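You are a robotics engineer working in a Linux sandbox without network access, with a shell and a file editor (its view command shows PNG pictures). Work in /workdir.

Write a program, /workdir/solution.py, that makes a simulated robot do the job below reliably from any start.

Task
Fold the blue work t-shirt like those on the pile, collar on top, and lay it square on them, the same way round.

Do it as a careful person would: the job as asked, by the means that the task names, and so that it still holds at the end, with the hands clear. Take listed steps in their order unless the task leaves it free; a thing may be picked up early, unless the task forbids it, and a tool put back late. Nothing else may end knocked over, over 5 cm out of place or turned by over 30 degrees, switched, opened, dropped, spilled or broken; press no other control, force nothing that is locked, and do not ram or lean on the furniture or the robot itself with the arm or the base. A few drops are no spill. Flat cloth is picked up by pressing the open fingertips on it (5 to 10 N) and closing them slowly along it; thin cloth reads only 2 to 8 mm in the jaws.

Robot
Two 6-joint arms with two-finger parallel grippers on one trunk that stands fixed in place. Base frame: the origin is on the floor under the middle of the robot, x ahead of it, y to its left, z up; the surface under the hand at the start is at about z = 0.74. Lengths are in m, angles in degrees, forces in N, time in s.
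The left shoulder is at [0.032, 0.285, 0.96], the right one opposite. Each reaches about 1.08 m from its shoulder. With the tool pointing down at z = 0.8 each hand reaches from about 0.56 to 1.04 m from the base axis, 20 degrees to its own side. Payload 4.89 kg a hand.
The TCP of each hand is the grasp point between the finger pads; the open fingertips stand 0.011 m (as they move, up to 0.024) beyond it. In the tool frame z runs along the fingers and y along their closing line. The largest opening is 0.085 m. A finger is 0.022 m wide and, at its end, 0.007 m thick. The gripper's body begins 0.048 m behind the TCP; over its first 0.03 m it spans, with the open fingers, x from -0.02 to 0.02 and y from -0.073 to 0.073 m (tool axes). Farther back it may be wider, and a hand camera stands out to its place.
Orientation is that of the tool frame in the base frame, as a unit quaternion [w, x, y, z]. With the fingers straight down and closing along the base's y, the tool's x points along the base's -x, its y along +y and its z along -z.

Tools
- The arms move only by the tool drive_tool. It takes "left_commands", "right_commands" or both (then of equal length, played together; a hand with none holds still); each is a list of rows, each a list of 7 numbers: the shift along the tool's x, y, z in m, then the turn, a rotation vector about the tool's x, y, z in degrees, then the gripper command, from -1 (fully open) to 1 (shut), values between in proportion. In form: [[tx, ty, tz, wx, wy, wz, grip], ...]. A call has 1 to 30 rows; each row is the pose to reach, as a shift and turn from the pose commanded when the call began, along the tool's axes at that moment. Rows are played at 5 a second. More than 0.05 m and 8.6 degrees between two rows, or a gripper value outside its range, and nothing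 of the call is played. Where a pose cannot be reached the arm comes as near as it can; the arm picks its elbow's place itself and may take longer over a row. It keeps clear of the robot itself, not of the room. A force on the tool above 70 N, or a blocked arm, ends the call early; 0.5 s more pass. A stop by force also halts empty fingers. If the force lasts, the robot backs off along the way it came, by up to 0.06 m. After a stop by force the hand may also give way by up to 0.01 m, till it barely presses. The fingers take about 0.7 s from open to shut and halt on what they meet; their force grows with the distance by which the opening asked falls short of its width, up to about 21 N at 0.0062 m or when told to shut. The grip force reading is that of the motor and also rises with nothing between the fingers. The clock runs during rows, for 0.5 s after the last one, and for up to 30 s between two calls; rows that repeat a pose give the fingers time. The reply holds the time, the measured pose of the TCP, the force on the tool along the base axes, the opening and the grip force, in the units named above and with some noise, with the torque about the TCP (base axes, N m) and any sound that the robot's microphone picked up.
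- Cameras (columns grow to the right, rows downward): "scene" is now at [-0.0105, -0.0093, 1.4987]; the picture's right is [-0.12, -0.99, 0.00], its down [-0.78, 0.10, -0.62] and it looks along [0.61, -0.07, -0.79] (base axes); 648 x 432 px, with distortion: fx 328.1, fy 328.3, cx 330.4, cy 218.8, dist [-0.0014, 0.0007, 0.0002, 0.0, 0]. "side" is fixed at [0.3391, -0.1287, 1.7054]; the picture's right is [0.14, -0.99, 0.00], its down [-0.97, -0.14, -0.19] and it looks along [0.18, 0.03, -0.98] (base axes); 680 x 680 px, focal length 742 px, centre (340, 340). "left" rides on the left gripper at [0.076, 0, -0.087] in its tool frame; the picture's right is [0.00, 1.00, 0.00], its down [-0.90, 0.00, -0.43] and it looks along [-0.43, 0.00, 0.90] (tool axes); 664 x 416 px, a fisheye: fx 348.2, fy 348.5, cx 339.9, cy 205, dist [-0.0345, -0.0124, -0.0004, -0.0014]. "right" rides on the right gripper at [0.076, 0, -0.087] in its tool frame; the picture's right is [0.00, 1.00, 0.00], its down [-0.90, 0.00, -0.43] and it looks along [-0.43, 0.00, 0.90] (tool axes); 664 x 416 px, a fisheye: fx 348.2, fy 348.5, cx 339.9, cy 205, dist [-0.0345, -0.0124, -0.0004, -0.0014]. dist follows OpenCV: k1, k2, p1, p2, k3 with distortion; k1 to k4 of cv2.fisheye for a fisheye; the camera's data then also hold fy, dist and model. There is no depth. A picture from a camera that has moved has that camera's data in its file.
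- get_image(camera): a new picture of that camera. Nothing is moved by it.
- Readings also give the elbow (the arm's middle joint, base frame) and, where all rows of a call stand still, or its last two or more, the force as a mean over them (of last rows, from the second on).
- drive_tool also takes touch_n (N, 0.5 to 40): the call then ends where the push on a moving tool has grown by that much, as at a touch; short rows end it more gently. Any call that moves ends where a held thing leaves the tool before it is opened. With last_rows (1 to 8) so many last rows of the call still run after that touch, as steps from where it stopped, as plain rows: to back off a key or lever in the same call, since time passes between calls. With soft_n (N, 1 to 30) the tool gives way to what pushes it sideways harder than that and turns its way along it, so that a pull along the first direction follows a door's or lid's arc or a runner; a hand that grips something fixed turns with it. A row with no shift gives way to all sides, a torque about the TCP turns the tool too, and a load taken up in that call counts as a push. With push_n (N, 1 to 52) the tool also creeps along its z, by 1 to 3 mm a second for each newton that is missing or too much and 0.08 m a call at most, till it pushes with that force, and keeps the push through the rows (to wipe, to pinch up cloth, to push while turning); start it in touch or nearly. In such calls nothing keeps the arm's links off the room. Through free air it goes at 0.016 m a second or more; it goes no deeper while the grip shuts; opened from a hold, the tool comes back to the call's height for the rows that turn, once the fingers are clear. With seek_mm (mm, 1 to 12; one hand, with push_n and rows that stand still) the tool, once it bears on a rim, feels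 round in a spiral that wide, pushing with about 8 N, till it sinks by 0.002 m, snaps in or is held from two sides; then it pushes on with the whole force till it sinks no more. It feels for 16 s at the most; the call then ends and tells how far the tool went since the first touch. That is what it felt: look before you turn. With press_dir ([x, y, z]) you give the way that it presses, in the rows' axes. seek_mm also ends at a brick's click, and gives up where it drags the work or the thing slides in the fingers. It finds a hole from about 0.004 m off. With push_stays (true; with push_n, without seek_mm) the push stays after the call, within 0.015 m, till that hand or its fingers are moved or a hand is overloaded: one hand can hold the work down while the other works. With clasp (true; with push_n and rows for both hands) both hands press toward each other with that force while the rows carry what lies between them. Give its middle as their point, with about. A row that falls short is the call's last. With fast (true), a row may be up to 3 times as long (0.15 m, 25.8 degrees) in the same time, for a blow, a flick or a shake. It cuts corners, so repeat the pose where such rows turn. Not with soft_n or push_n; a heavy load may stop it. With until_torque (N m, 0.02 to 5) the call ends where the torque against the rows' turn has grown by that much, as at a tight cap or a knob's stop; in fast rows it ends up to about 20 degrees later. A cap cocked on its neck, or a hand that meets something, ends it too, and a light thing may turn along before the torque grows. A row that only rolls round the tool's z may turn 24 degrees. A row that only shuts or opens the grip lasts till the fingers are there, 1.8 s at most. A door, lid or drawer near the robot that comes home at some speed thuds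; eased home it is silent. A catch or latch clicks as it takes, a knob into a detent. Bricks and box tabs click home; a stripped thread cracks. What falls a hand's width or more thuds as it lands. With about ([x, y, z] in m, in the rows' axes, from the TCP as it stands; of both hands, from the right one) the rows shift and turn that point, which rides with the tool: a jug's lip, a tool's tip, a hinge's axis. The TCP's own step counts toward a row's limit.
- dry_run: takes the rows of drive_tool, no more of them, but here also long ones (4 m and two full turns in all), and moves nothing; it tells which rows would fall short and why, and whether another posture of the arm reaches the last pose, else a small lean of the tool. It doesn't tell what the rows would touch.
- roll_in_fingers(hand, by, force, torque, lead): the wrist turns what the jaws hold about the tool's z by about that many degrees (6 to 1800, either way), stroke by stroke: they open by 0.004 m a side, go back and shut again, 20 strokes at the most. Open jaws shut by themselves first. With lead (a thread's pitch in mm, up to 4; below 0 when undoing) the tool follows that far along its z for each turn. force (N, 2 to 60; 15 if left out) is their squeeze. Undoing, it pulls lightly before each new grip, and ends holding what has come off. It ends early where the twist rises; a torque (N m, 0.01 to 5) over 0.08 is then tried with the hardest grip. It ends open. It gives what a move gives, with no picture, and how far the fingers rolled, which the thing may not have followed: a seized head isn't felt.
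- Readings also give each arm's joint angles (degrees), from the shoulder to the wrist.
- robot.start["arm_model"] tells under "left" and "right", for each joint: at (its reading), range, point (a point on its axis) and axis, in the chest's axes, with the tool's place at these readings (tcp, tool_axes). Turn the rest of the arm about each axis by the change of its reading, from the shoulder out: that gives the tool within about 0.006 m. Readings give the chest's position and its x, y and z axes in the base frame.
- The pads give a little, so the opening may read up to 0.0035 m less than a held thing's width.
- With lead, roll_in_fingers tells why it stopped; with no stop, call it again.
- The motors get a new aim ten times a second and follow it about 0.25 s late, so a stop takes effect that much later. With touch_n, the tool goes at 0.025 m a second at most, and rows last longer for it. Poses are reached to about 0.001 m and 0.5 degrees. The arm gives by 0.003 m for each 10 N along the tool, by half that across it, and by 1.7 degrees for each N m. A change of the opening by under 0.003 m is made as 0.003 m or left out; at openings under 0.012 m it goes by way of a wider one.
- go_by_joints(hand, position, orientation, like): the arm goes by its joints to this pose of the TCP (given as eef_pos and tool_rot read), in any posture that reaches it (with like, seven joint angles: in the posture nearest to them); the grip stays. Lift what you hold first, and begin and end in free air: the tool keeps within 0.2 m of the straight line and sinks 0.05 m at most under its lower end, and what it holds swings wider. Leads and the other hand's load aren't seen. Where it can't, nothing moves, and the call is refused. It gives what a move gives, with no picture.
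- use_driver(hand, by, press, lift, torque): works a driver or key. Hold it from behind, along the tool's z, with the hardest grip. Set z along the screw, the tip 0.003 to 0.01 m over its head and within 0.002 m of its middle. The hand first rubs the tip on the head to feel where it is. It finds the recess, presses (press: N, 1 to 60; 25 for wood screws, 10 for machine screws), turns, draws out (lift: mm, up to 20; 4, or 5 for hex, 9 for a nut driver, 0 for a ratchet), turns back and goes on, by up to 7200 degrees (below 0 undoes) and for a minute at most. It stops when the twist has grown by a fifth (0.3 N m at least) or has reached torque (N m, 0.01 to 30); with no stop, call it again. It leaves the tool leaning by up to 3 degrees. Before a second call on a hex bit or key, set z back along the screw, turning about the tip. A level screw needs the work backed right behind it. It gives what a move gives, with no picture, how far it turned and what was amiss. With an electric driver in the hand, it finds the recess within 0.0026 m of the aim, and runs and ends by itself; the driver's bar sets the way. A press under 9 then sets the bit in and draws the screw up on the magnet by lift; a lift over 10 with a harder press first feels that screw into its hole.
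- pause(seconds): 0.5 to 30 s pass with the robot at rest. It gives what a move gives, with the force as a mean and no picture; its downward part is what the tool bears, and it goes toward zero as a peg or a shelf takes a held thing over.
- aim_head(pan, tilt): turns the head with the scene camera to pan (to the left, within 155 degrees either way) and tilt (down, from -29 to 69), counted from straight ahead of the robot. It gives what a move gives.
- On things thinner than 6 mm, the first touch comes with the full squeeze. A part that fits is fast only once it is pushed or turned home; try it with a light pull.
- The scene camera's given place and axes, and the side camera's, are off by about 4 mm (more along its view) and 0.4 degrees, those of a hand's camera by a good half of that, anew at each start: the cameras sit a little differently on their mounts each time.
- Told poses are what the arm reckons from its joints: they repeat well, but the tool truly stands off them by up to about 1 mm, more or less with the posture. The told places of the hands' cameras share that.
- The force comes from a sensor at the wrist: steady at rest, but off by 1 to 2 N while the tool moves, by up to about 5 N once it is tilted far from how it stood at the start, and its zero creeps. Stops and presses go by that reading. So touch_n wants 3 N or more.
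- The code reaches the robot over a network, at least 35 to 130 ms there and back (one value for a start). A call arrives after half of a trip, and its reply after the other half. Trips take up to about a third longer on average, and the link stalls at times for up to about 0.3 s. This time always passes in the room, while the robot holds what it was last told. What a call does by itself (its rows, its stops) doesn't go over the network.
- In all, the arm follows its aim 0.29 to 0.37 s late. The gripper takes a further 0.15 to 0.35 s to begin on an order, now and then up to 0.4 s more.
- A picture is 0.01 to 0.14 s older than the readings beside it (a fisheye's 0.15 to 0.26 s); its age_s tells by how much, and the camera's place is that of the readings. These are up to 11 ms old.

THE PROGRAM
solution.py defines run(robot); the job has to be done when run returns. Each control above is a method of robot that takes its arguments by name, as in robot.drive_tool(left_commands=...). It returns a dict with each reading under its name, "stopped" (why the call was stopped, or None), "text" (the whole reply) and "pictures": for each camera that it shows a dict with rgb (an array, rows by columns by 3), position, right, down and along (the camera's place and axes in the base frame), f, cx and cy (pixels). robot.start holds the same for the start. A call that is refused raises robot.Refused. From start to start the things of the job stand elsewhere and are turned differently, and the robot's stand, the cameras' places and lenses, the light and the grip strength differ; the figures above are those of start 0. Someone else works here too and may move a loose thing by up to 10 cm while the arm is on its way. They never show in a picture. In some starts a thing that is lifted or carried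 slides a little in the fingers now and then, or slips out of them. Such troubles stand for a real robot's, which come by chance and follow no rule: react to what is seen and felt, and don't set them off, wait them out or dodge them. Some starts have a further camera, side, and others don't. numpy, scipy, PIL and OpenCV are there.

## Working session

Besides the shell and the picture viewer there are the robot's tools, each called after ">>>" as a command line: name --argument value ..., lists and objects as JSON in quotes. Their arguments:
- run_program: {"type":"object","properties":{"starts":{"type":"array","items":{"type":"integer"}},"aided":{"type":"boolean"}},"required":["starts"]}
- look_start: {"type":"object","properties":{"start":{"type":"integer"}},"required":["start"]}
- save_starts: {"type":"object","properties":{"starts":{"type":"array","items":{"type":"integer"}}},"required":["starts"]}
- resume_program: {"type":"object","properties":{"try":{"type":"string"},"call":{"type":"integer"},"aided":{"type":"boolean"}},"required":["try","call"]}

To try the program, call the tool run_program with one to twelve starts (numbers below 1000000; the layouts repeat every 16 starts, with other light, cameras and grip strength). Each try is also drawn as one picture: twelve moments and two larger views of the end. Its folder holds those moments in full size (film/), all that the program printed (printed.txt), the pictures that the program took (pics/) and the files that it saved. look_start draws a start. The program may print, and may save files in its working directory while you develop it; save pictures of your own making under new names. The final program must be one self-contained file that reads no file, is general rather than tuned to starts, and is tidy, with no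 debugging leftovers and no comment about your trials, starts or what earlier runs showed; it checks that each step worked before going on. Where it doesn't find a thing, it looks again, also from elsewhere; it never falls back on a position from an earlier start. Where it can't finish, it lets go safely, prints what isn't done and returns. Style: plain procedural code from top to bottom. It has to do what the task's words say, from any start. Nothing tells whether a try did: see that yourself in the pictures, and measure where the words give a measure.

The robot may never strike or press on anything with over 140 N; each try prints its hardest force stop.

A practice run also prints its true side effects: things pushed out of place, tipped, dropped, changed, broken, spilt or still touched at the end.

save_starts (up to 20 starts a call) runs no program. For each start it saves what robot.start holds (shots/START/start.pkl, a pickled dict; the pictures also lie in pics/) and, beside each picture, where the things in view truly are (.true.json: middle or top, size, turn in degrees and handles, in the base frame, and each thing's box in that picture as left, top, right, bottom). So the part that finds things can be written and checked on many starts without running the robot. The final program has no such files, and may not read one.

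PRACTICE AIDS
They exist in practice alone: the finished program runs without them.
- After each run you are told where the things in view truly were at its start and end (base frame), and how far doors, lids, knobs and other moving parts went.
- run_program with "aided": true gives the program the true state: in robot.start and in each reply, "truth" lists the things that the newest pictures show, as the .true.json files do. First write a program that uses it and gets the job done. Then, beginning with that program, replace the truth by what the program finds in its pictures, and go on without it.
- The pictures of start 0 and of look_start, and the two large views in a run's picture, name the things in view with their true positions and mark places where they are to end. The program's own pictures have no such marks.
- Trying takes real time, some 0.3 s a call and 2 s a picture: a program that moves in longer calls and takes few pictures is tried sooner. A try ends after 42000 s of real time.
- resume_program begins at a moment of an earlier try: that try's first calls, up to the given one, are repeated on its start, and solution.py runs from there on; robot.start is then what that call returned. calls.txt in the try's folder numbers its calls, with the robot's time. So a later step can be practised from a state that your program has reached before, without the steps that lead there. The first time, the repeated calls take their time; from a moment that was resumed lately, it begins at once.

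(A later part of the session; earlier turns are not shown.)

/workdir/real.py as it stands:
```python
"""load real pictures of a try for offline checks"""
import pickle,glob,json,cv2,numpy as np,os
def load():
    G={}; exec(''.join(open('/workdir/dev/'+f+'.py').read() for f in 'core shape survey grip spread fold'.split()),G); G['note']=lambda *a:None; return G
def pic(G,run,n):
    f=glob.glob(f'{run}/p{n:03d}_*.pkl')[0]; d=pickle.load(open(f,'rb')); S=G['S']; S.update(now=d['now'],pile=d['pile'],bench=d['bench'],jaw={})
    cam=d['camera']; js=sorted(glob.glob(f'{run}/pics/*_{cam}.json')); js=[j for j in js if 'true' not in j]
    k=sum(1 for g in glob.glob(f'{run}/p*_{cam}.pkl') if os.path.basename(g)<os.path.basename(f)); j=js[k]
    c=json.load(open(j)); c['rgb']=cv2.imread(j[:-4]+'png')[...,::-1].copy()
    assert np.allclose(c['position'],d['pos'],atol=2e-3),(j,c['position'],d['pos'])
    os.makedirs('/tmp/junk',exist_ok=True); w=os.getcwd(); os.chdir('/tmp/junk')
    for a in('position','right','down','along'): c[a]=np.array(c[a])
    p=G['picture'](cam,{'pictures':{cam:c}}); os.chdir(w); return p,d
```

```bash
cd /workdir && cat dev/grip.py dev/spread.py
```

```text
# ---------------------------------------------------------------- taking hold of cloth

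def left_end(pile):
    return placed([FOLDED_WIDTH / 2, 0], pile)[1] + FOLDED_LENGTH / 2 * abs(heading(pile[2])[1])


def work_y(span):
    """Where along the bench something so wide lies clear of the pile and best in reach of both hands."""
    return float(max(min(0.0, S["bench"]["left"] - 0.1 - span / 2), left_end(S["pile"]) + 0.04 + span / 2))


def on_pile(xy):
    """The places on the bench that the pile covers or hides from the head."""
    d, axis = xy - S["pile"][:2], heading(S["pile"][2])
    return (np.abs(d @ axis - 0.03) < FOLDED_LENGTH / 2 + 0.06) & (np.abs(d @ leftward(axis) + 0.02) < FOLDED_WIDTH / 2 + 0.05)


def on_bench(xy):
    bench = S["bench"]
    return (xy[..., 0] > bench["front"] - 0.1) & (xy[..., 0] < bench["back"] + 0.2) & (xy[..., 1] < bench["left"] + 0.05) & ~on_pile(xy)


def shirt_in(pic):
    """The shirt's patch on the bench (or None), the cells that the picture shows, and their tones."""
    cloth, seen, tone = lookup(pic, level(GRID, TABLE + 0.004))
    free = on_bench(GRID)
    found = blobs(cloth & free, 0.004 / CELL ** 2)
    return (found[0] if found else None), seen & free, tone


def see_shirt(near):
    """The shirt on the bench as the head sees it."""
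    for y in (near[1], near[1] + 0.4, near[1] - 0.4):
        pic = head_picture([near[0], y, TABLE])
        shirt, seen, tone = shirt_in(pic)
        if shirt is not None:
            S["dbgpic"] = pic  #dbg
            S["shirt"] = GRID[shirt].mean(0)
            return shirt, seen, tone
    raise Trouble("the shirt is not in sight")


def farthest(points, way, depth=0.012):
    along = points @ way
    return points[along > along.max() - depth].mean(0)


def touching(xy, R, width, up):
    """The TCP's place when the lowest point of the fingertips is so far above the bench at xy."""
    return at(xy, TABLE + up + 0.011 * abs(R[2, 0])) - R[:, 2] * fingertip(width)


def grasps(hand, xy, yaw, leeway):
    """The ways in which a hand can put both fingertips on the bench at xy, the jaws closing about across yaw."""
    pan, found = bearing(xy - FOOT[hand][:2]), []
    pan += np.clip(wrap(yaw_of(pose(hand)[1]) - pan), -25, 25)
    if xy[0] < S["bench"]["front"] + 0.005:
        return found
    for turn in range(-leeway, leeway + 1, 15):
        for tilt in range(-20, 41, 10):
            R = down(pan + wrap(yaw + turn - pan, 180), tilt)
            if all(reaches(hand, touching(xy, R, 0.04, up), R) for up in (0, 0.12)):
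                found.append((abs(turn) + 1.2 * abs(tilt), touching(xy, R, 0.04, 0.03), R))
    return found


def grasp_turns(targets, leeway, twist=0):
    """Turns of the tools for the targets (point, inward) at which the arms keep apart, or None."""
    poses = best_pair({h: grasps(h, targets[h][0], bearing(targets[h][1]) + twist, leeway) if h in targets else [(0, *pose(h))] for h in HANDS}, 0.045, targets)
    return poses and {h: (targets[h][0], poses[h][1]) for h in targets}


def hover(goals, up=0.12):
    """Bring open hands above their goals (place, turn), first rising clear of the cloth."""
    ways = {}
    for h, (xy, R) in goals.items():
        p0, R0 = pose(h)
        ways[h] = [(at(p0, max(p0[2], TABLE + 0.12)), R0, 0.045), (touching(xy, R, 0.045, up), R, 0.045)]
    return move(ways, step=0.08, rest=1)


def pinch(goals, width):
    """Press the open fingertips on the cloth and close them along the bench."""
    if move({h: [(touching(xy, R, width, up), R, width) for up in (0.04, 0.008, 0.002, -0.001)] for h, (xy, R) in goals.items()}):
        return False
    if play({h: [(touching(xy, R, w, up), R, w) for w, up in ((0.6 * width, -0.001), (0.0, 0.0))] for h, (xy, R) in goals.items()}):
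        set_jaws(goals, 0.0)
    return all(holds(h) for h in goals)


def close_look(hand, point, inward, corner):
    """Where the hand's camera finds an edge or a corner that was seen from afar: (place to pinch, inward) or None."""
    pic = picture(hand)
    if not corner:
        ends = edge_scan(pic, between(*(point + 0.04 * inward + s * leftward(inward) for s in (-0.012, 0.012)), 7), -inward, reach=0.09)
        return (np.median(ends, 0) + 0.014 * inward, inward) if len(ends) > 2 else None
    steps = np.arange(-0.07, 0.07, 0.0015)
    area = point + np.stack(np.meshgrid(steps, steps, indexing="ij"), -1)
    found = blobs(lookup(pic, level(area, TABLE + 0.004))[0] & (np.linalg.norm(area - point, axis=-1) < corner + 0.015), 150)
    if not found:
        return None
    points = area[found[0]]
    end = farthest(points, -inward, 0.004)
    inward = unit(points[np.linalg.norm(points - end, axis=1) < 0.035].mean(0) - end)
    return (end + 0.018 * inward, inward) if np.linalg.norm(end - point) < corner else None


def take_hold(targets, leeway=90, width=0.04, twist=0):
    """Pinch with each hand its target (point on the outline, inward, search radius for a corner or 0 for an edge)."""
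    goals = grasp_turns(targets, leeway, twist)
    if not goals:
        note("no grasp", targets)  #dbg
        return False
    let_go(targets)
    if hover(goals):
        return False
    found = {h: close_look(h, *target) for h, target in targets.items()}
    for h in targets: note("target", h, *targets[h], "->", *(found[h] or ()))  #dbg
    goals = all(found.values()) and grasp_turns(found, leeway, twist)
    return bool(goals) and pinch(goals, width)


def let_go(hands):
    if any(S["jaw"][h] < 0.02 for h in hands):
        set_jaws(hands, 0.045)


def withdraw(hands):
    """Open, rise clear of the cloth and go aside."""
    let_go(hands)
    move({h: [(at(pose(h)[0], max(pose(h)[0][2], TABLE + 0.16)), pose(h)[1]), park(h)] for h in hands}, step=0.08)


def look_along(fit, stations, width, height=0.27, turn=0):
    """The hands' pictures from above the shirt, so far down from its top, looking toward the collar."""
    let_go(stations)
    move({h: [(at(pose(h)[0], max(pose(h)[0][2], TABLE + 0.12)), pose(h)[1]),
              (*spot(h, at(placed(place, fit), TABLE + height), fit[2] + 180 + turn), width)] for h, place in stations.items()}, step=0.08, rest=1)
    return {h: picture(h) for h in stations}


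# ---------------------------------------------------------------- opening the shirt up

def hanging(hands):
    """How far the shirt hangs below the hands; None where they have lost it."""
    top = np.mean([pose(h)[0] for h in hands], 0)
    pic = head_picture(top - UP * 0.3)
    ys = [pose(h)[0][1] for h in hands]
    y, depth = np.meshgrid(np.arange(min(ys) - 0.13, max(ys) + 0.13, 0.004), np.arange(0.0, top[2] - TABLE + 0.05, 0.004))
    sheet = np.stack([0 * y + top[0], y, top[2] - depth], -1)
    cloth, seen, tone = lookup(pic, sheet)
    sight = sheet - pic["position"]
    behind = pic["position"] + sight * (TABLE - pic["position"][2]) / np.minimum(sight[..., 2:], -0.01)
    found = blobs(cloth & ~on_pile(behind[..., :2]), 300)
    if not found or not all(holds(h) for h in hands):
        return None
    note("hanging", float(depth[found[0]].max()), print_on(found[0], seen, tone).sum(), max(ys) - min(ys))  #dbg
    return float(depth[found[0]].max())


def first_grip():
    """Take a pointed lobe of the heap."""
    shirt, seen, _ = see_shirt(S["shirt"])
    for hand in (S["first"], OTHER[S["first"]]):
        R = leaned(hand, at(S["shirt"] - [0.08, 0], TABLE + 0.3), down(), 20)
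        if R is not None:
            move({hand: [(at(S["shirt"] - [0.08, 0], TABLE + 0.3), R, 0.085)], OTHER[hand]: [park(OTHER[hand])]}, step=0.08, rest=1)
            close = shirt_in(picture(hand))
            if close[0] is not None and (close[0] & shirt).sum() > 0.6 * shirt.sum():
                shirt, seen = close[:2]
            break
    edge = outline(shirt)
    bend, blind = bends(edge), grown(~seen, 4)
    middle = box_of(edge)[0]
    tips = [k for k in np.flatnonzero(bend >= ndimage.maximum_filter1d(bend, 11, mode="wrap")) if not blind[cell_of(edge[k])]]
    tips.sort(key=lambda k: abs(wrap(bearing(edge[k] - middle) + 130)) + max(0, 60 - bend[k]))
    note("tips", [(round(bearing(edge[k] - middle)), round(bend[k])) for k in tips])  #dbg
    for k in tips:
        inward = leftward(unit(edge[(k + 6) % len(edge)] - edge[k - 6]))
        if any(np.linalg.norm(edge[k] - p) < 0.03 for p in S["tried"]):
            continue
        for hand in (S["first"], OTHER[S["first"]]):
            if grasps(hand, edge[k], bearing(inward), 90):
                if np.linalg.norm(pose(OTHER[hand])[0] - park(OTHER[hand])[0]) > 0.05:
                    withdraw([OTHER[hand]])
                S["tried"].append(edge[k])
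                return take_hold({hand: (edge[k], inward, 0.02 if bend[k] > 40 else 0)})
    S["tried"] = []
    return False


def second_grip(hand):
    """Let the shirt hang from one hand, trail its lowest tip on the bench and take that; returns the length between."""
    free, side = OTHER[hand], OUT[hand]
    x, y = max(S["bench"]["front"] + 0.11, 0.55), min(work_y(0.6), 0.22)
    p = pose(hand)[0]
    let_go([free])
    move({hand: [spot(hand, at(p, max(p[2], 1.0))), spot(hand, [x, y + 0.1 * side, 1.3]), spot(hand, [x, y + 0.1 * side, 1.56])],
          free: [spot(free, at(pose(free)[0], 1.05)), park(free), park(free)]}, step=0.08, rest=2)
    depth = hanging([hand])
    if depth is None:
        return None
    move({hand: [spot(hand, [x, y - 0.03 * side, TABLE + depth + 0.04]), spot(hand, [x, y + 0.3 * side, TABLE + max(depth - 0.22, 0.15)])]}, step=0.06)
    for _ in range(2):
        points = GRID[see_shirt([x, y])[0]]
        points = points[np.abs(points[:, 0] - x) < 0.2]
        if len(points) and take_hold({free: (farthest(points, np.array([0, -side])), np.array([0, side]), 0.045)}):
            S["newer"] = free
            return min(depth - 0.08, np.linalg.norm(pose("left")[0] - pose("right")[0]) + 0.15)
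        withdraw([free])
    return None


def lift_and_stretch(span, yaws, height=1.4):
    """Raise both hands before the head and draw them apart till the cloth between them is taut."""
    x, y = max(S["bench"]["front"], 0.5), min(work_y(span), 0.3)
    ends = {h: spot(h, [x, y + OUT[h] * 0.42, height], yaws[h]) for h in HANDS}
    starts = {h: pose(h)[0] for h in HANDS}
    goals = {h: np.array([x, y + OUT[h] * span / 2, height]) for h in HANDS}
    middle = {h: spot(h, at((starts[h] + goals[h]) / 2, max(1.1, max(p[2] for p in starts.values()))),
                      yaws[h] + wrap(yaw_of(pose(h)[1]) - yaws[h]) / 2) for h in HANDS}
    lean = {h: max((ends[h][1], spot(h, goals[h], yaws[h])[1]), key=lambda R: R[2, 2]) for h in HANDS}
    move({h: [middle[h], (goals[h], lean[h])] for h in HANDS}, step=0.07, rest=1)
    if not all(holds(h) for h in HANDS):
        return False
    move({h: [(ends[h][0], lean[h])] for h in HANDS}, step=0.02, touch_n=S["taut"])
    return all(holds(h) for h in HANDS)


def lay_start():
    return max(S["bench"]["front"] - 0.08, 0.27)


def farthest_reach(y, height, yaws):
    """How far ahead both hands can hold the cloth at these places along the bench."""
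    x = S["bench"]["back"] - 0.08
    while x > 0.6 and any(leaned(h, [x, y[h], TABLE + height], down(yaws[h]), 60) is None for h in HANDS):
        x -= 0.01
    return x


def lay_end(depth, yaws):
    """Lower the lower part of the hanging shirt on the bench and trail it some way, so that its end lies open."""
    span = pose("left")[0][1] - pose("right")[0][1] - 0.015
    y = {h: work_y(span + 0.1) + OUT[h] * span / 2 for h in HANDS}
    x0, end = lay_start(), max(S["bench"]["front"] + 0.09, 0.42)
    x1 = min(farthest_reach(y, 0.25, yaws), end + depth - 0.05)
    height = float(np.clip(1.15 * depth - 0.92 * (x1 - end), 0.07, 0.4))
    stations = np.linspace([x0, depth + 0.03], [x1, height], 4)
    move({h: [spot(h, [x, y[h], TABLE + up], yaws[h]) for x, up in stations] for h in HANDS}, step=0.06)
    S["shirt"] = np.array([end + 0.15, work_y(span + 0.1)])


def next_grip(depth):
    """Take the near end of the laid shirt: both corners where it is the hem, else its tip; returns the length held."""
    shirt = see_shirt(S["shirt"])[0]
    points = GRID[shirt]
    tip = farthest(points, heading(180))
    left, right = (farthest(points[points[:, 0] < tip[0] + 0.15], heading(a), 0.006) for a in (135, -135))
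    blunt = (0.28 < left[1] - right[1] < 0.5 and max(left[0], right[0]) < tip[0] + 0.12
             and all(shirt[cell_of(p + [0.04, 0])] for p in between(left, right)[2:-2]))
    corners = {"left": (left, heading(-45), 0.045), "right": (right, heading(45), 0.045)}
    off_middle = tip[1] - (pose("left")[0][1] + pose("right")[0][1]) / 2
    first = OTHER[S["newer"]] if depth < 0.5 or abs(off_middle) < 0.12 else "right" if off_middle > 0 else "left"
    note("near end", tip, left, right, "blunt", blunt, "off", off_middle, first)  #dbg
    topview("blunt" if blunt else "tip", S["dbgpic"], [left, right] if blunt else [tip])  #dbg
    for targets in [corners] * bool(blunt) + [{h: (tip, heading(0), 0.045)} for h in (first, OTHER[first])]:
        if grasp_turns(targets, 90):
            if not take_hold(targets):
                break
            S["newer"] = next(iter(targets))
            line = pose("left")[0] - pose("right")[0]
            return np.hypot(line[1], abs(line[0]) + abs(line[2])) - (0.0 if len(targets) == 2 else 0.07)
    withdraw([h for h in HANDS if not holds(h)] or [first])
    return None


def shoulder_of(fit):
    """The point of the top edge by which a side is held, as a target for the right hand."""
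    return placed([S["hold"], top_edge(S["hold"])], fit), heading(fit[2] + 20), 0


def collar_near(shirt, seen, guess, across):
    """The fit of a collar that lies open near a guess, or None."""
    fit, error = (None, 1) if shirt is None else match_collar(shirt, seen, guess, across)
    note("collar", fit, "error", error * 1000, "guess", guess)  #dbg
    return fit if error < 0.0042 else None


def hem_to_side():
    """With the shirt laid collar first from its hem, move the right hand to the shoulder below the left."""
    shirt, seen, _ = see_shirt(S["shirt"])
    guess = np.array([GRID[shirt][:, 0].min(), (pose("left")[0][1] + pose("right")[0][1]) / 2, 0.0])
    topview("hem_lay", S["dbgpic"])  #dbg
    x = max(pose("left")[0][0] - 0.13, guess[0] + 0.3)
    move({h: [spot(h, [x, pose(h)[0][1] - 0.01 * OUT[h], TABLE + 0.08], yaw_of(pose(h)[1]))] for h in HANDS}, step=0.06)
    let_go(["right"])
    move({"left": [spot("left", pose("left")[0] + [-0.02, 0.1, 0.02], yaw_of(pose("left")[1]))],
          "right": [spot("right", at(placed([0, 0.03], guess), TABLE + 0.22), 0)]}, step=0.06, rest=1)
    pic = picture("right")
    shirt, seen, _ = shirt_in(pic)
    fit = collar_near(shirt, seen, guess, (-0.14, 0.14))
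    topview("collar", pic, lines=[] if fit is None else [placed(both_halves(PATTERN), fit)])  #dbg
    return take_hold({"right": shoulder_of(guess if fit is None else fit)}, 60)


def lay_side(depth, yaws):
    """Lay the shirt that hangs by a side with its collar to the right, the side held folded over on top; returns its fit."""
    span = pose("left")[0][1] - pose("right")[0][1]
    top = max(left_end(S["pile"]) + 0.06, min(-0.28, S["bench"]["left"] - 0.7))
    y = {"right": top + top_edge(S["hold"]), "left": top + top_edge(S["hold"]) + span}
    half = FOLDED_WIDTH / 2
    beyond = {"right": S["hold"] - half, "left": HALF_BODY - 0.012 - half}
    x0 = lay_start()
    fold = min(max(x0 + S["drag"], S["bench"]["front"] + 0.03) + PATTERN[:, 0].max() + half, farthest_reach(y, 0.05, yaws) - 0.03)
    ways = {}
    for h, extra in beyond.items():
        first, last = [x0, y[h], depth + 0.03 + extra - beyond["right"]], [fold + extra - 0.02, y[h] - OUT[h] * 0.005, 0.04]
        path = [*np.linspace(first, last, 4), [fold, y[h] - OUT[h] * 0.012, max(extra, 0.02)], [fold - extra - 0.004, y[h] - OUT[h] * 0.022, 0.012]]
        ways[h] = [spot(h, np.add(p, [0, 0, TABLE + 0.012]), yaws[h]) for p in path]
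        ways[h] = [(p - R[:, 2] * fingertip(0.0) - 0.012 * UP, R) for p, R in ways[h]]
    move({h: way[:4] for h, way in ways.items()}, step=0.06)
    move({h: way[4:] for h, way in ways.items()}, step=0.03)
    S["shirt"] = np.array([fold - half, top + LENGTH / 2])
    return np.array([fold - half, top, 90.0])


def inspect_side(guess):
    """Let go and look at a shirt laid with its collar to the right: its fit, near hem corner, and sleeve tip if it can be folded."""
    pics = look_along(guess, {"right": [0.08, 0.19], "left": [0.08, 0.76]}, 0.085)
    top, seen, tone = shirt_in(pics["right"])
    bottom = shirt_in(pics["left"])[0]
    if top is None or bottom is None:
        return None, None, None
    fit = collar_near(top, seen, guess, (-0.1, 0.17))
    corner = farthest(GRID[bottom], heading(guess[2] + 45), 0.004)
    if fit is None:
        topview("nocollar", pics["right"], other=pics["left"])  #dbg
        return None, corner, None
    face_up = (print_on(top, seen, tone) & (np.linalg.norm(GRID - placed([0, 0.19], fit), axis=-1) < 0.11)).sum() > 30
    fit = np.array([*fit[:2], bearing(corner - fit[:2]) - np.degrees(np.arctan2(HALF_BODY, LENGTH))])
    tip = farthest(GRID[top], heading(fit[2] + 95), 0.004)
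    faults = np.array([np.linalg.norm(corner - fit[:2]) - np.hypot(HALF_BODY, LENGTH), np.linalg.norm(tip - placed(PATTERN[5], fit)) / 1.5, wrap(fit[2] - guess[2]) / 250])
    ready = not face_up and np.abs(faults).max() < 0.045
    ready = ready or (not face_up and S["lays"] >= 6 and np.abs(faults).max() < 0.08)  #dbg
    note("side", fit, "faults", faults, "face", face_up)  #dbg
    topview("flat" if ready else "front" if face_up else "rough", pics["right"], [corner, tip], [placed(both_halves(PATTERN), fit)], other=pics["left"])  #dbg
    return fit, corner, tip if ready else None


def spread_out():
    """Pass the shirt from hold to hold till it lies flat, print down, collar to the right; returns fit, hem corner and sleeve tip."""
    sideways, span = False, None
    while S["lays"] < S["rounds"]:
        S["lays"] += 1
        if span is None or not all(holds(h) for h in HANDS):
            if not any(holds(h) for h in HANDS) and not first_grip():
                withdraw(HANDS)
                continue
            sideways, span = False, second_grip("left" if holds("left") else "right")
        yaws = yaws if sideways else {h: 0.0 for h in HANDS}
        depth = span and lift_and_stretch(span, yaws) and hanging(HANDS)
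        span = None
        if not depth:
            continue
        if not sideways:
            sideways = pose("left")[0][1] - pose("right")[0][1] < 0.5 and depth > 0.55
            lay_end(depth, yaws)
            if not sideways:
                span = next_grip(depth)
            elif hem_to_side():
                span, yaws = LENGTH - 0.08, {"left": -45.0, "right": wrap(yaw_of(pose("right")[1]) + 90)}
            continue
        guess = lay_side(depth, yaws)
        fit, corner, tip = inspect_side(guess)
        if tip is not None:
            return fit, corner, tip
        if corner is None:
            withdraw(HANDS)
            continue
        sideways = fit is not None
        hem = (corner, heading(guess[2] - 135), 0.045)
        if take_hold({"left": hem, "right": shoulder_of(fit)} if sideways else {"right": hem}):
            span = np.linalg.norm(pose("left")[0] - pose("right")[0]) if sideways else None
            yaws = {h: yaw_of(pose(h)[1]) for h in HANDS}
    raise Trouble("the shirt could not be spread out")
```

```bash
cd /workdir && cat dev/fold.py; cat t14.py
```

```text
# ---------------------------------------------------------------- folding

def fingertips(hand):
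    p, R = pose(hand)
    return p + R[:, 2] * fingertip(0.0)


def grip_line():
    """Middle, bearing (from the left hand to the right) and length of the line held, and the tools' yaws against it."""
    left, right = (fingertips(h)[:2] for h in HANDS)
    line = bearing(right - left)
    return (left + right) / 2, line, np.linalg.norm(right - left), {h: wrap(yaw_of(pose(h)[1]) - line) for h in HANDS}


def holding_line(middle, height, line, span, twists, floor=TABLE):
    """Poses that hold a line of cloth of this span level at a height."""
    tips = {h: at(middle - OUT[h] * heading(line) * span / 2, height) for h in HANDS}
    return carrying(tips, {h: line + twists[h] for h in HANDS}, floor)


def set_free():
    """Open the fingers and rise from the cloth."""
    poses = {h: pose(h) for h in HANDS}
    play({h: [(p + UP * up, R, 0.03) for up in (0.0, 0.01, 0.04)] for h, (p, R) in poses.items()})


def strip_x():
    return max(S["bench"]["front"] + FOLDED_WIDTH / 2 + 0.025, 0.61)


def fold_near_side(fit, corner, tip):
    """Draw the shirt nearer by its sleeve and hem corner and fold them over onto the back; returns the strip's fit."""
    if not take_hold({"right": (tip, heading(fit[2] - 90), 0.03), "left": (corner, heading(fit[2] - 135), 0.03)}):
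        return None
    yaws = {h: yaw_of(pose(h)[1]) for h in HANDS}
    toward, outward = heading(fit[2]), leftward(heading(fit[2]))
    pull = max(placed([0, 0.3], fit)[0] - strip_x(), 0.03)
    starts = {h: fingertips(h)[:2] + outward * pull + toward * OUT[h] * 0.006 for h in HANDS}
    if not carry([carrying({h: at(starts[h] - outward * pull * s, TABLE + 0.015) for h in HANDS}, yaws) for s in (0.9, 0.0)], 0.03):
        return None
    fit = np.array([*(fit[:2] + outward * pull), fit[2]])
    pic = head_picture(at(placed([-0.1, 0.3], fit), TABLE))
    far, toward = edge_line(edge_scan(pic, placed(between([-0.03, 0.08], [-0.03, 0.58], 30), fit), -outward), toward)
    outward = leftward(toward)
    reach = {h: (starts[h] - far) @ outward - S["width"] for h in HANDS}
    note("far fold", far, bearing(toward), "fit", fit, "reach", reach)  #dbg
    topview("pulled", pic, lines=[[far - toward * 0.3, far + toward * 0.3]])  #dbg

    def turning(contact):
        tips = {}
        for h, length in reach.items():
            out = np.clip(contact, -length, length)
            tips[h] = at(starts[h] + outward * (out - length), TABLE + max(0.016, S["apex"] * (length - abs(out))))
        return carrying(tips, yaws)

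    if not carry([turning(c) for c in (reach["left"], 0.0, -reach["left"], -reach["right"])], 0.03):
        return None
    watch("near", at(placed([0, 0.3], fit), TABLE))  #dbg
    set_free()
    return np.array([*(far + outward * S["width"] / 2 + toward * ((fit[:2] - far) @ toward)), bearing(toward)])


def inspect_strip(guess):
    """The fit and the length of the shirt with its sides folded in."""
    pics = look_along(guess, {"right": [0, 0.16], "left": [0, 0.62]}, 0.085)
    topview("strip", pics["right"], other=pics["left"])  #dbg
    toward, outward = heading(guess[2]), leftward(heading(guess[2]))
    edges = {}
    for side in (1, -1):
        edges[side] = np.concatenate([edge_scan(pics[h], placed(between([0.03 * side, a], [0.03 * side, b], 16), guess), side * outward)
                                      for h, a, b in (("right", 0.07, 0.3), ("left", 0.42, 0.6))])
        note("strip side", side, [(round(float((p - guess[:2]) @ toward), 2), round(float((p - guess[:2]) @ outward), 3)) for p in edges[side][::3]])  #dbg
    lines = [edge_line(edges[side], toward) for side in (1, -1)]
    axis = ((lines[0][0] + lines[1][0]) / 2, unit(lines[0][1] + lines[1][1]))
    tops = edge_scan(pics["right"], placed(between([-0.11, 0.1], [0.11, 0.1], 45), guess), -toward)
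    if len(tops) < 10:
        raise Trouble("the collar is not in sight")
    fit = np.array([*(axis[0] + axis[1] * np.percentile((tops - axis[0]) @ axis[1], 5)), bearing(axis[1])])
    length = np.linalg.norm(crossing(hem_line(pics["left"], fit, -0.09, 0.09), axis) - fit[:2])
    note("strip", fit, "length", length, "width", (lines[0][0] - lines[1][0]) @ outward)  #dbg
    return fit, length, [np.median((edges[side][:4] - fit[:2]) @ outward) for side in (1, -1)]


def fold_chest(fit, shoulders):
    """Take the shoulders, draw the strip along as far as the reach asks for and lay the chest over the hem; returns the packet's fit."""
    toward, twist = heading(fit[2]), S["chest twist"]
    targets = {h: (placed([edge - OUT[h] * 0.032, top_edge(0.11)], fit), toward, 0) for h, edge in zip(HANDS, shoulders)}
    if not take_hold(targets, 30, 0.036, twist):
        return None
    start, line, span, twists = grip_line()
    chest = S["length"] - (start - fit[:2]) @ toward
    span += S["pull"]

    def held(along, up):
        return holding_line(start + toward * along, TABLE + up, line, span, twists)

    room = (start + toward * chest)[1] - left_end(S["goal"]) - 0.04
    pulls = [d for d in np.arange(0.02, max(room, 0.03), 0.02) if held(-d, 0.07)]
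    enough = [d for d in pulls if held(2 * chest - d + 0.03, 0.02)
              and grasp_turns(waist(np.array([*(start + toward * (chest + S["length"] / 2 - d + 0.04)), fit[2]]), 0.27), 30, S["waist twist"])]
    if not pulls:
        raise Trouble("the shoulders are out of reach")
    pull = enough[0] if enough else pulls[-1]
    up = 0.07 if (start - toward * pull)[1] < left_end(S["pile"]) + 0.02 else 0.025
    fold = chest - pull + (0.012 if up > 0.05 else 0.0)
    note("chest", start, span, "pull", pull, enough, "room", room)  #dbg
    if S["roll"]:
        over = [(0.05 - pull, up + 0.04), (fold + chest - 0.12, 0.08)]
    else:
        over = [((fold - pull) / 2, 0.9 * chest / 2 + up / 2), (fold, 0.93 * chest), (fold + chest / 2, 0.9 * chest / 2 + 0.01)]
    ways = [(0.0, up), (-pull, up), *over, (fold + chest - 0.04, 0.04), (fold + chest - 0.012, 0.014)]
    if not carry([held(*way) for way in ways[:4]], 0.04):
        return None
    watch("chest", at(start + toward * fold, TABLE + 0.1))  #dbg
    if not carry([held(*way) for way in ways[4:]], 0.035):
        return None
    set_free()
    return np.array([*(start + toward * (fold + S["length"] / 2)), fit[2]])


def inspect_packet(guess):
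    """The middle and bearing, the length and the width of the folded shirt on the bench."""
    withdraw(["right"])
    pic = look_along(guess + [0, 0, 180], {"left": [0, 0.09]}, 0.085, 0.38, 0)["left"]
    topview("packet", pic)  #dbg
    shirt = shirt_in(pic)[0]
    if shirt is None:
        raise Trouble("the folded shirt is not in sight")
    axis = heading(guess[2])
    sides = [edge_line(edge_scan(pic, placed(between([0.03 * s, -0.14], [0.03 * s, 0.1], 20), guess), s * leftward(axis), TABLE + 0.008), axis) for s in (1, -1)]
    middle, axis = (sides[0][0] + sides[1][0]) / 2, unit(sides[0][1] + sides[1][1])
    ends = [edge_scan(pic, placed(between([-0.11, 0.08 * s], [0.11, 0.08 * s], 40), guess), s * axis, TABLE + 0.008) for s in (1, -1)]
    if min(len(e) for e in ends) < 8:
        raise Trouble("the ends of the folded shirt are not in sight")
    collar, fold = np.percentile((ends[0] - middle) @ axis, 92), np.median((ends[1] - middle) @ axis)
    fit = np.array([*(middle + axis * (collar + fold) / 2), bearing(axis)])
    note("packet", fit, guess, "length", collar - fold, "width", (sides[0][0] - sides[1][0]) @ leftward(axis))  #dbg
    return fit, collar - fold


def waist(packet, from_fold, length=None):
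    """Targets on the packet's two long edges, so far from its fold."""
    along = from_fold - (length or S["length"]) / 2
    return {h: (placed([OUT[h] * FOLDED_WIDTH / 2, along], packet), -OUT[h] * leftward(heading(packet[2])), 0) for h in HANDS}


def watch_hands(name):  #dbg
    for h in HANDS: save(h + "_" + name, picture(h)["rgb"][..., ::-1])  #dbg


def watch(name, point):  #dbg
    pic = head_picture(point)  #dbg
    save("head_" + name, pic["rgb"][..., ::-1])  #dbg
    if "side" in S["robot"].start["pictures"]: save("side_" + name, S["robot"].get_image(camera="side")["pictures"]["side"]["rgb"][..., ::-1])  #dbg


# ---------------------------------------------------------------- the pile

def above_pile(fit):
    move({"right": [spot("right", at(pose("right")[0], max(pose("right")[0][2], TABLE + 0.2)), yaw_of(pose("right")[1])),
                    (*spot("right", at(placed([0, -0.17], fit), PILE_TOP + 0.36), fit[2]), 0.085)]}, step=0.08, rest=1)
    return picture("right")


def measure_pile(guess):
    """The pile's middle and the bearing of its collar end, from the right hand's camera above it."""
    fit = np.array(guess, float)
    for attempt in range(3):
        pic = above_pile(fit)
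        axis = heading(fit[2])
        try:
            sides = [edge_line(edge_scan(pic, placed(between([0.04 * s, -0.1], [0.04 * s, 0.1]), fit), s * leftward(axis), PILE_TOP - 0.01, 0.24), axis) for s in (1, -1)]
            near = edge_line(edge_scan(pic, placed(between([-0.12, -0.08], [0.12, -0.08], 20), fit), -axis, PILE_TOP - 0.01, 0.24), leftward(axis))
        except Trouble as t:
            note("pile trouble", t)  #dbg
            fit[:2] -= 0.04 * axis
            continue
        axis = unit(sides[0][1] + sides[1][1] - leftward(near[1]))
        corners = [crossing(side, near) for side in sides]
        found = np.array([*(np.mean(corners, 0) + axis * FOLDED_LENGTH / 2), bearing(axis)])
        width = np.linalg.norm(corners[0] - corners[1])
        note("pile seen", found, width, S.get("piletruth"))  #dbg
        if np.linalg.norm(found[:2] - fit[:2]) < 0.05 and abs(width - FOLDED_WIDTH) < 0.04:
            return found
        fit = found
    raise Trouble("the pile cannot be made out")


def slide_pile(goal, tilt):
    """Push the pile sideways to the goal with both open fingertips against its foot."""
    start = S["pile"]
    side = -np.sign((goal[:2] - start[:2]) @ leftward(heading(start[2])))

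    def finger(fit, gap, up):
        R = down(fit[2] - 90 * side, tilt)
        return touching(placed([side * (FOLDED_WIDTH / 2 + 0.011 + gap), 0], fit), R, 0.08, up), R, 0.08

    move({"right": [(at(pose("right")[0], max(pose("right")[0][2], TABLE + 0.2)), pose("right")[1]), finger(start, 0.035, 0.16), finger(start, 0.035, 0.07)]}, step=0.08)
    move({"right": [finger(start, 0.035, 0.006), finger(start, 0.005, 0.006)] + [finger(start + (goal - start) * s, 0, 0.006) for s in (0.25, 0.5, 0.75, 1)]}, step=0.025)
    move({"right": [finger(goal, 0.03, 0.008), finger(goal, 0.04, 0.16)]})
    S["pile"] = measure_pile(goal)


def draping(pile, span, twists, hang, length):
    """Poses that let the hanging packet down over the near edge of the pile and lay it on."""
    near = -length / 2
    path = [(near - S["touch"], hang + 0.04), (near - S["touch"], hang - 0.005), (near + hang / 2, hang / 2), (near + hang - 0.035, 0.04), (near + hang - 0.002, 0.008)]
    return [holding_line(placed([0, along], pile), PILE_TOP + up, pile[2] - 90, wide, twists, PILE_TOP)
            for (along, up), wide in zip(path, [span + S["pull"]] * 4 + [span])]


def pile_in_reach(pile):
    """The nearest place to the left at which both hands can lay the shirt on the pile without leaning far."""
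    for shift in [0.0, *np.arange(0.04, 0.7, 0.03)]:
        for turn in sorted({0.0, *np.clip([5 - pile[2], 22 - pile[2]], 0, 120 * shift)}):
            ways = draping(pile + [-0.12 * shift * (pile[2] > 0), max(shift - 0.02, 0), turn], 0.24, {h: S["waist twist"] for h in HANDS}, 0.25, FOLDED_LENGTH + 0.02)
            if all(ways) and ways[-1]["left"][1][2, 2] < -np.cos(np.radians(S["lean"])):
                return pile + [0, shift, turn]
    raise Trouble("the pile is out of reach")


def lay_on_pile(packet, length, whole):
    """Pinch the packet through all its layers at both long edges, lift it and lay it on the pile."""
    if not take_hold(waist(packet, whole - length - S["under"], length), 30, S["last pinch"], S["waist twist"]):
        return False
    start, line, span, twists = grip_line()
    back = -heading(packet[2])
    hang = length / 2 - (start - packet[:2]) @ back
    ways = draping(S["pile"], span, twists, hang, length)
    start, goal, turn = start + back * 0.2, placed([0, -length / 2], S["pile"]), S["pile"][2] - 90 - line
    note("waist grip", start, line, span, twists, hang)  #dbg
    rise = [holding_line(start - back * d, TABLE + up, line, span + S["pull"], twists) for d, up in ((0.19, 0.025), (0.03, 0.19), (0.0, hang + 0.08))]
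    if not carry(rise + [holding_line(start + (goal - start) * s, TABLE + hang + 0.08, line + turn * s, span + S["pull"], twists) for s in (0.25, 0.5, 0.75)] + ways[:1], 0.035, 3):
        return False
    watch("over", at(S["pile"], 0.9))  #dbg
    watch_hands("over")  #dbg
    if not carry(ways[1:], 0.025):
        return False
    watch("down", at(S["pile"], 0.8))  #dbg
    watch_hands("down")  #dbg
    set_free()
    return True


def run(robot):
    begin(robot)
    k = VARIANT[which(robot)]
    S.update(lays=0, tried=[], rounds=7, first=HANDS[k % 2], hold=(0.143, 0.2, 0.165)[k % 3], taut=(3.0, 4.0)[k // 2 % 2], drag=0.11, width=0.282, apex=0.9, length=0.366,
             roll=k // 3 % 2, pull=0.008, touch=0.012, lean=50, under=0.035)
    S["last pinch"], S["chest twist"], S["waist twist"] = (0.04, 0.05)[k // 6], (0, 90)[k // 2 % 2], (0, 90)[k % 2]
    note("variant", k, {a: S[a] for a in ("first", "hold", "taut", "roll", "last pinch", "chest twist", "waist twist")})
    try:
        S["shirt"] = survey()
        S["goal"] = pile_in_reach(S["pile"])
        note("pile goal", S["goal"])
        strip = fold_near_side(*spread_out())
        if strip is None:
            raise Trouble("the sides were not folded")
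        strip, whole, shoulders = inspect_strip(strip)
        packet = fold_chest(strip, shoulders)
        if packet is None:
            raise Trouble("the chest was not folded")
        packet, length = inspect_packet(packet)
        home = S["pile"] = measure_pile(S["pile"])
        goal = pile_in_reach(home)
        if goal[1] > home[1]:
            slide_pile(goal, 0)
        if not lay_on_pile(packet, length, whole):
            raise Trouble("the shirt was not laid on the pile")
        withdraw(["left"])
        save("onpile", above_pile(S["pile"])["rgb"][..., ::-1])
        if goal[1] > home[1]:
            slide_pile(home, 25)
        withdraw(HANDS)
        watch("end", at(home, TABLE))
    except Trouble as trouble:
        note("TROUBLE", trouble)
        print(trouble)
        watch("trouble", at(S["shirt"], TABLE))
        withdraw(HANDS)


def which(robot):
    c = robot.start["truth"][0]["centre"]
    L = [(0.54,-0.075),(0.53,0.131),(0.553,0.116),(0.806,0.199),(0.699,0.151),(0.486,0.077),(0.563,0.177),(0.563,-0.425),(0.531,0.072),(0.567,-0.054),(0.629,0.141),(0.591,0.018),(0.705,0.064),(0.548,-0.001),(0.704,-0.127),(0.524,0.122)]
    return int(np.argmin([np.hypot(c[0]-a, c[1]-b) for a, b in L]))

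VARIANT = {0: 0, 1: 1, 2: 2, 3: 3, 5: 4, 6: 5, 7: 7, 8: 6, 9: 8, 11: 9, 13: 10, 14: 11, 4: 0, 10: 1, 12: 2, 15: 6}
import real,cv2,numpy as np,pickle
from scipy import ndimage
G=real.load(); globals().update({k:v for k,v in G.items() if not k.startswith('__')})
def farthest(points, way, depth=0.012):
    along = points @ way
    return points[(along > along.max() - depth) & (np.linalg.norm(points - points[along.argmax()], axis=1) < 0.04)].mean(0)
def hem_corners(shirt, seen):
    points = GRID[shirt]
    points = points[points[:, 0] < points[:, 0].min() + 0.17]
    left, right = (farthest(points, heading(a), 0.004) for a in (135, -135))
    along, width = unit(right - left), np.linalg.norm(right - left)
    inward = leftward(along)
    edge = (outline(shirt) - left) @ np.array([along, inward]).T
    edge = edge[(edge[:, 0] > 0.03) & (edge[:, 0] < width - 0.03) & (edge[:, 1] < 0.1)]
    if len(edge)<10: return width,9,9,0
    bow = np.polyfit(*edge.T, 2)
    rough = np.abs(edge[:, 1] - np.polyval(bow, edge[:, 0])).max()
    body = [(shirt | ~seen)[cell_of(p + d * inward)] for p in (left + 0.08 * along, right - 0.08 * along) for d in np.arange(0.04, 0.26, 0.02)]
    return width, rough, np.abs(edge[:,1]).max(), np.mean(body)
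for d in pickle.load(open('/tmp/lays.pkl','rb')):
    c=np.array(d['truth']['own_corners']); near=GRID[d['shirt']][:,0].min()
    ishem=c[:2,2].max()<0.77 and c[:2,0].max()<near+0.16 and np.linalg.norm(c[0]-c[1])>0.3
    w,r,b,body=hem_corners(d['shirt'],d['seen'])
    if ishem or (0.3<w<0.55 and r<0.03): print(d['run'][5:],d['n'],'HEM %.2f'%np.linalg.norm(c[0]-c[1]) if ishem else '        ','span %.2f depth %.2f | w %.2f rough %.3f bow %.3f body %.2f'%(d['span'],d['depth'],w,r,b,body))
```

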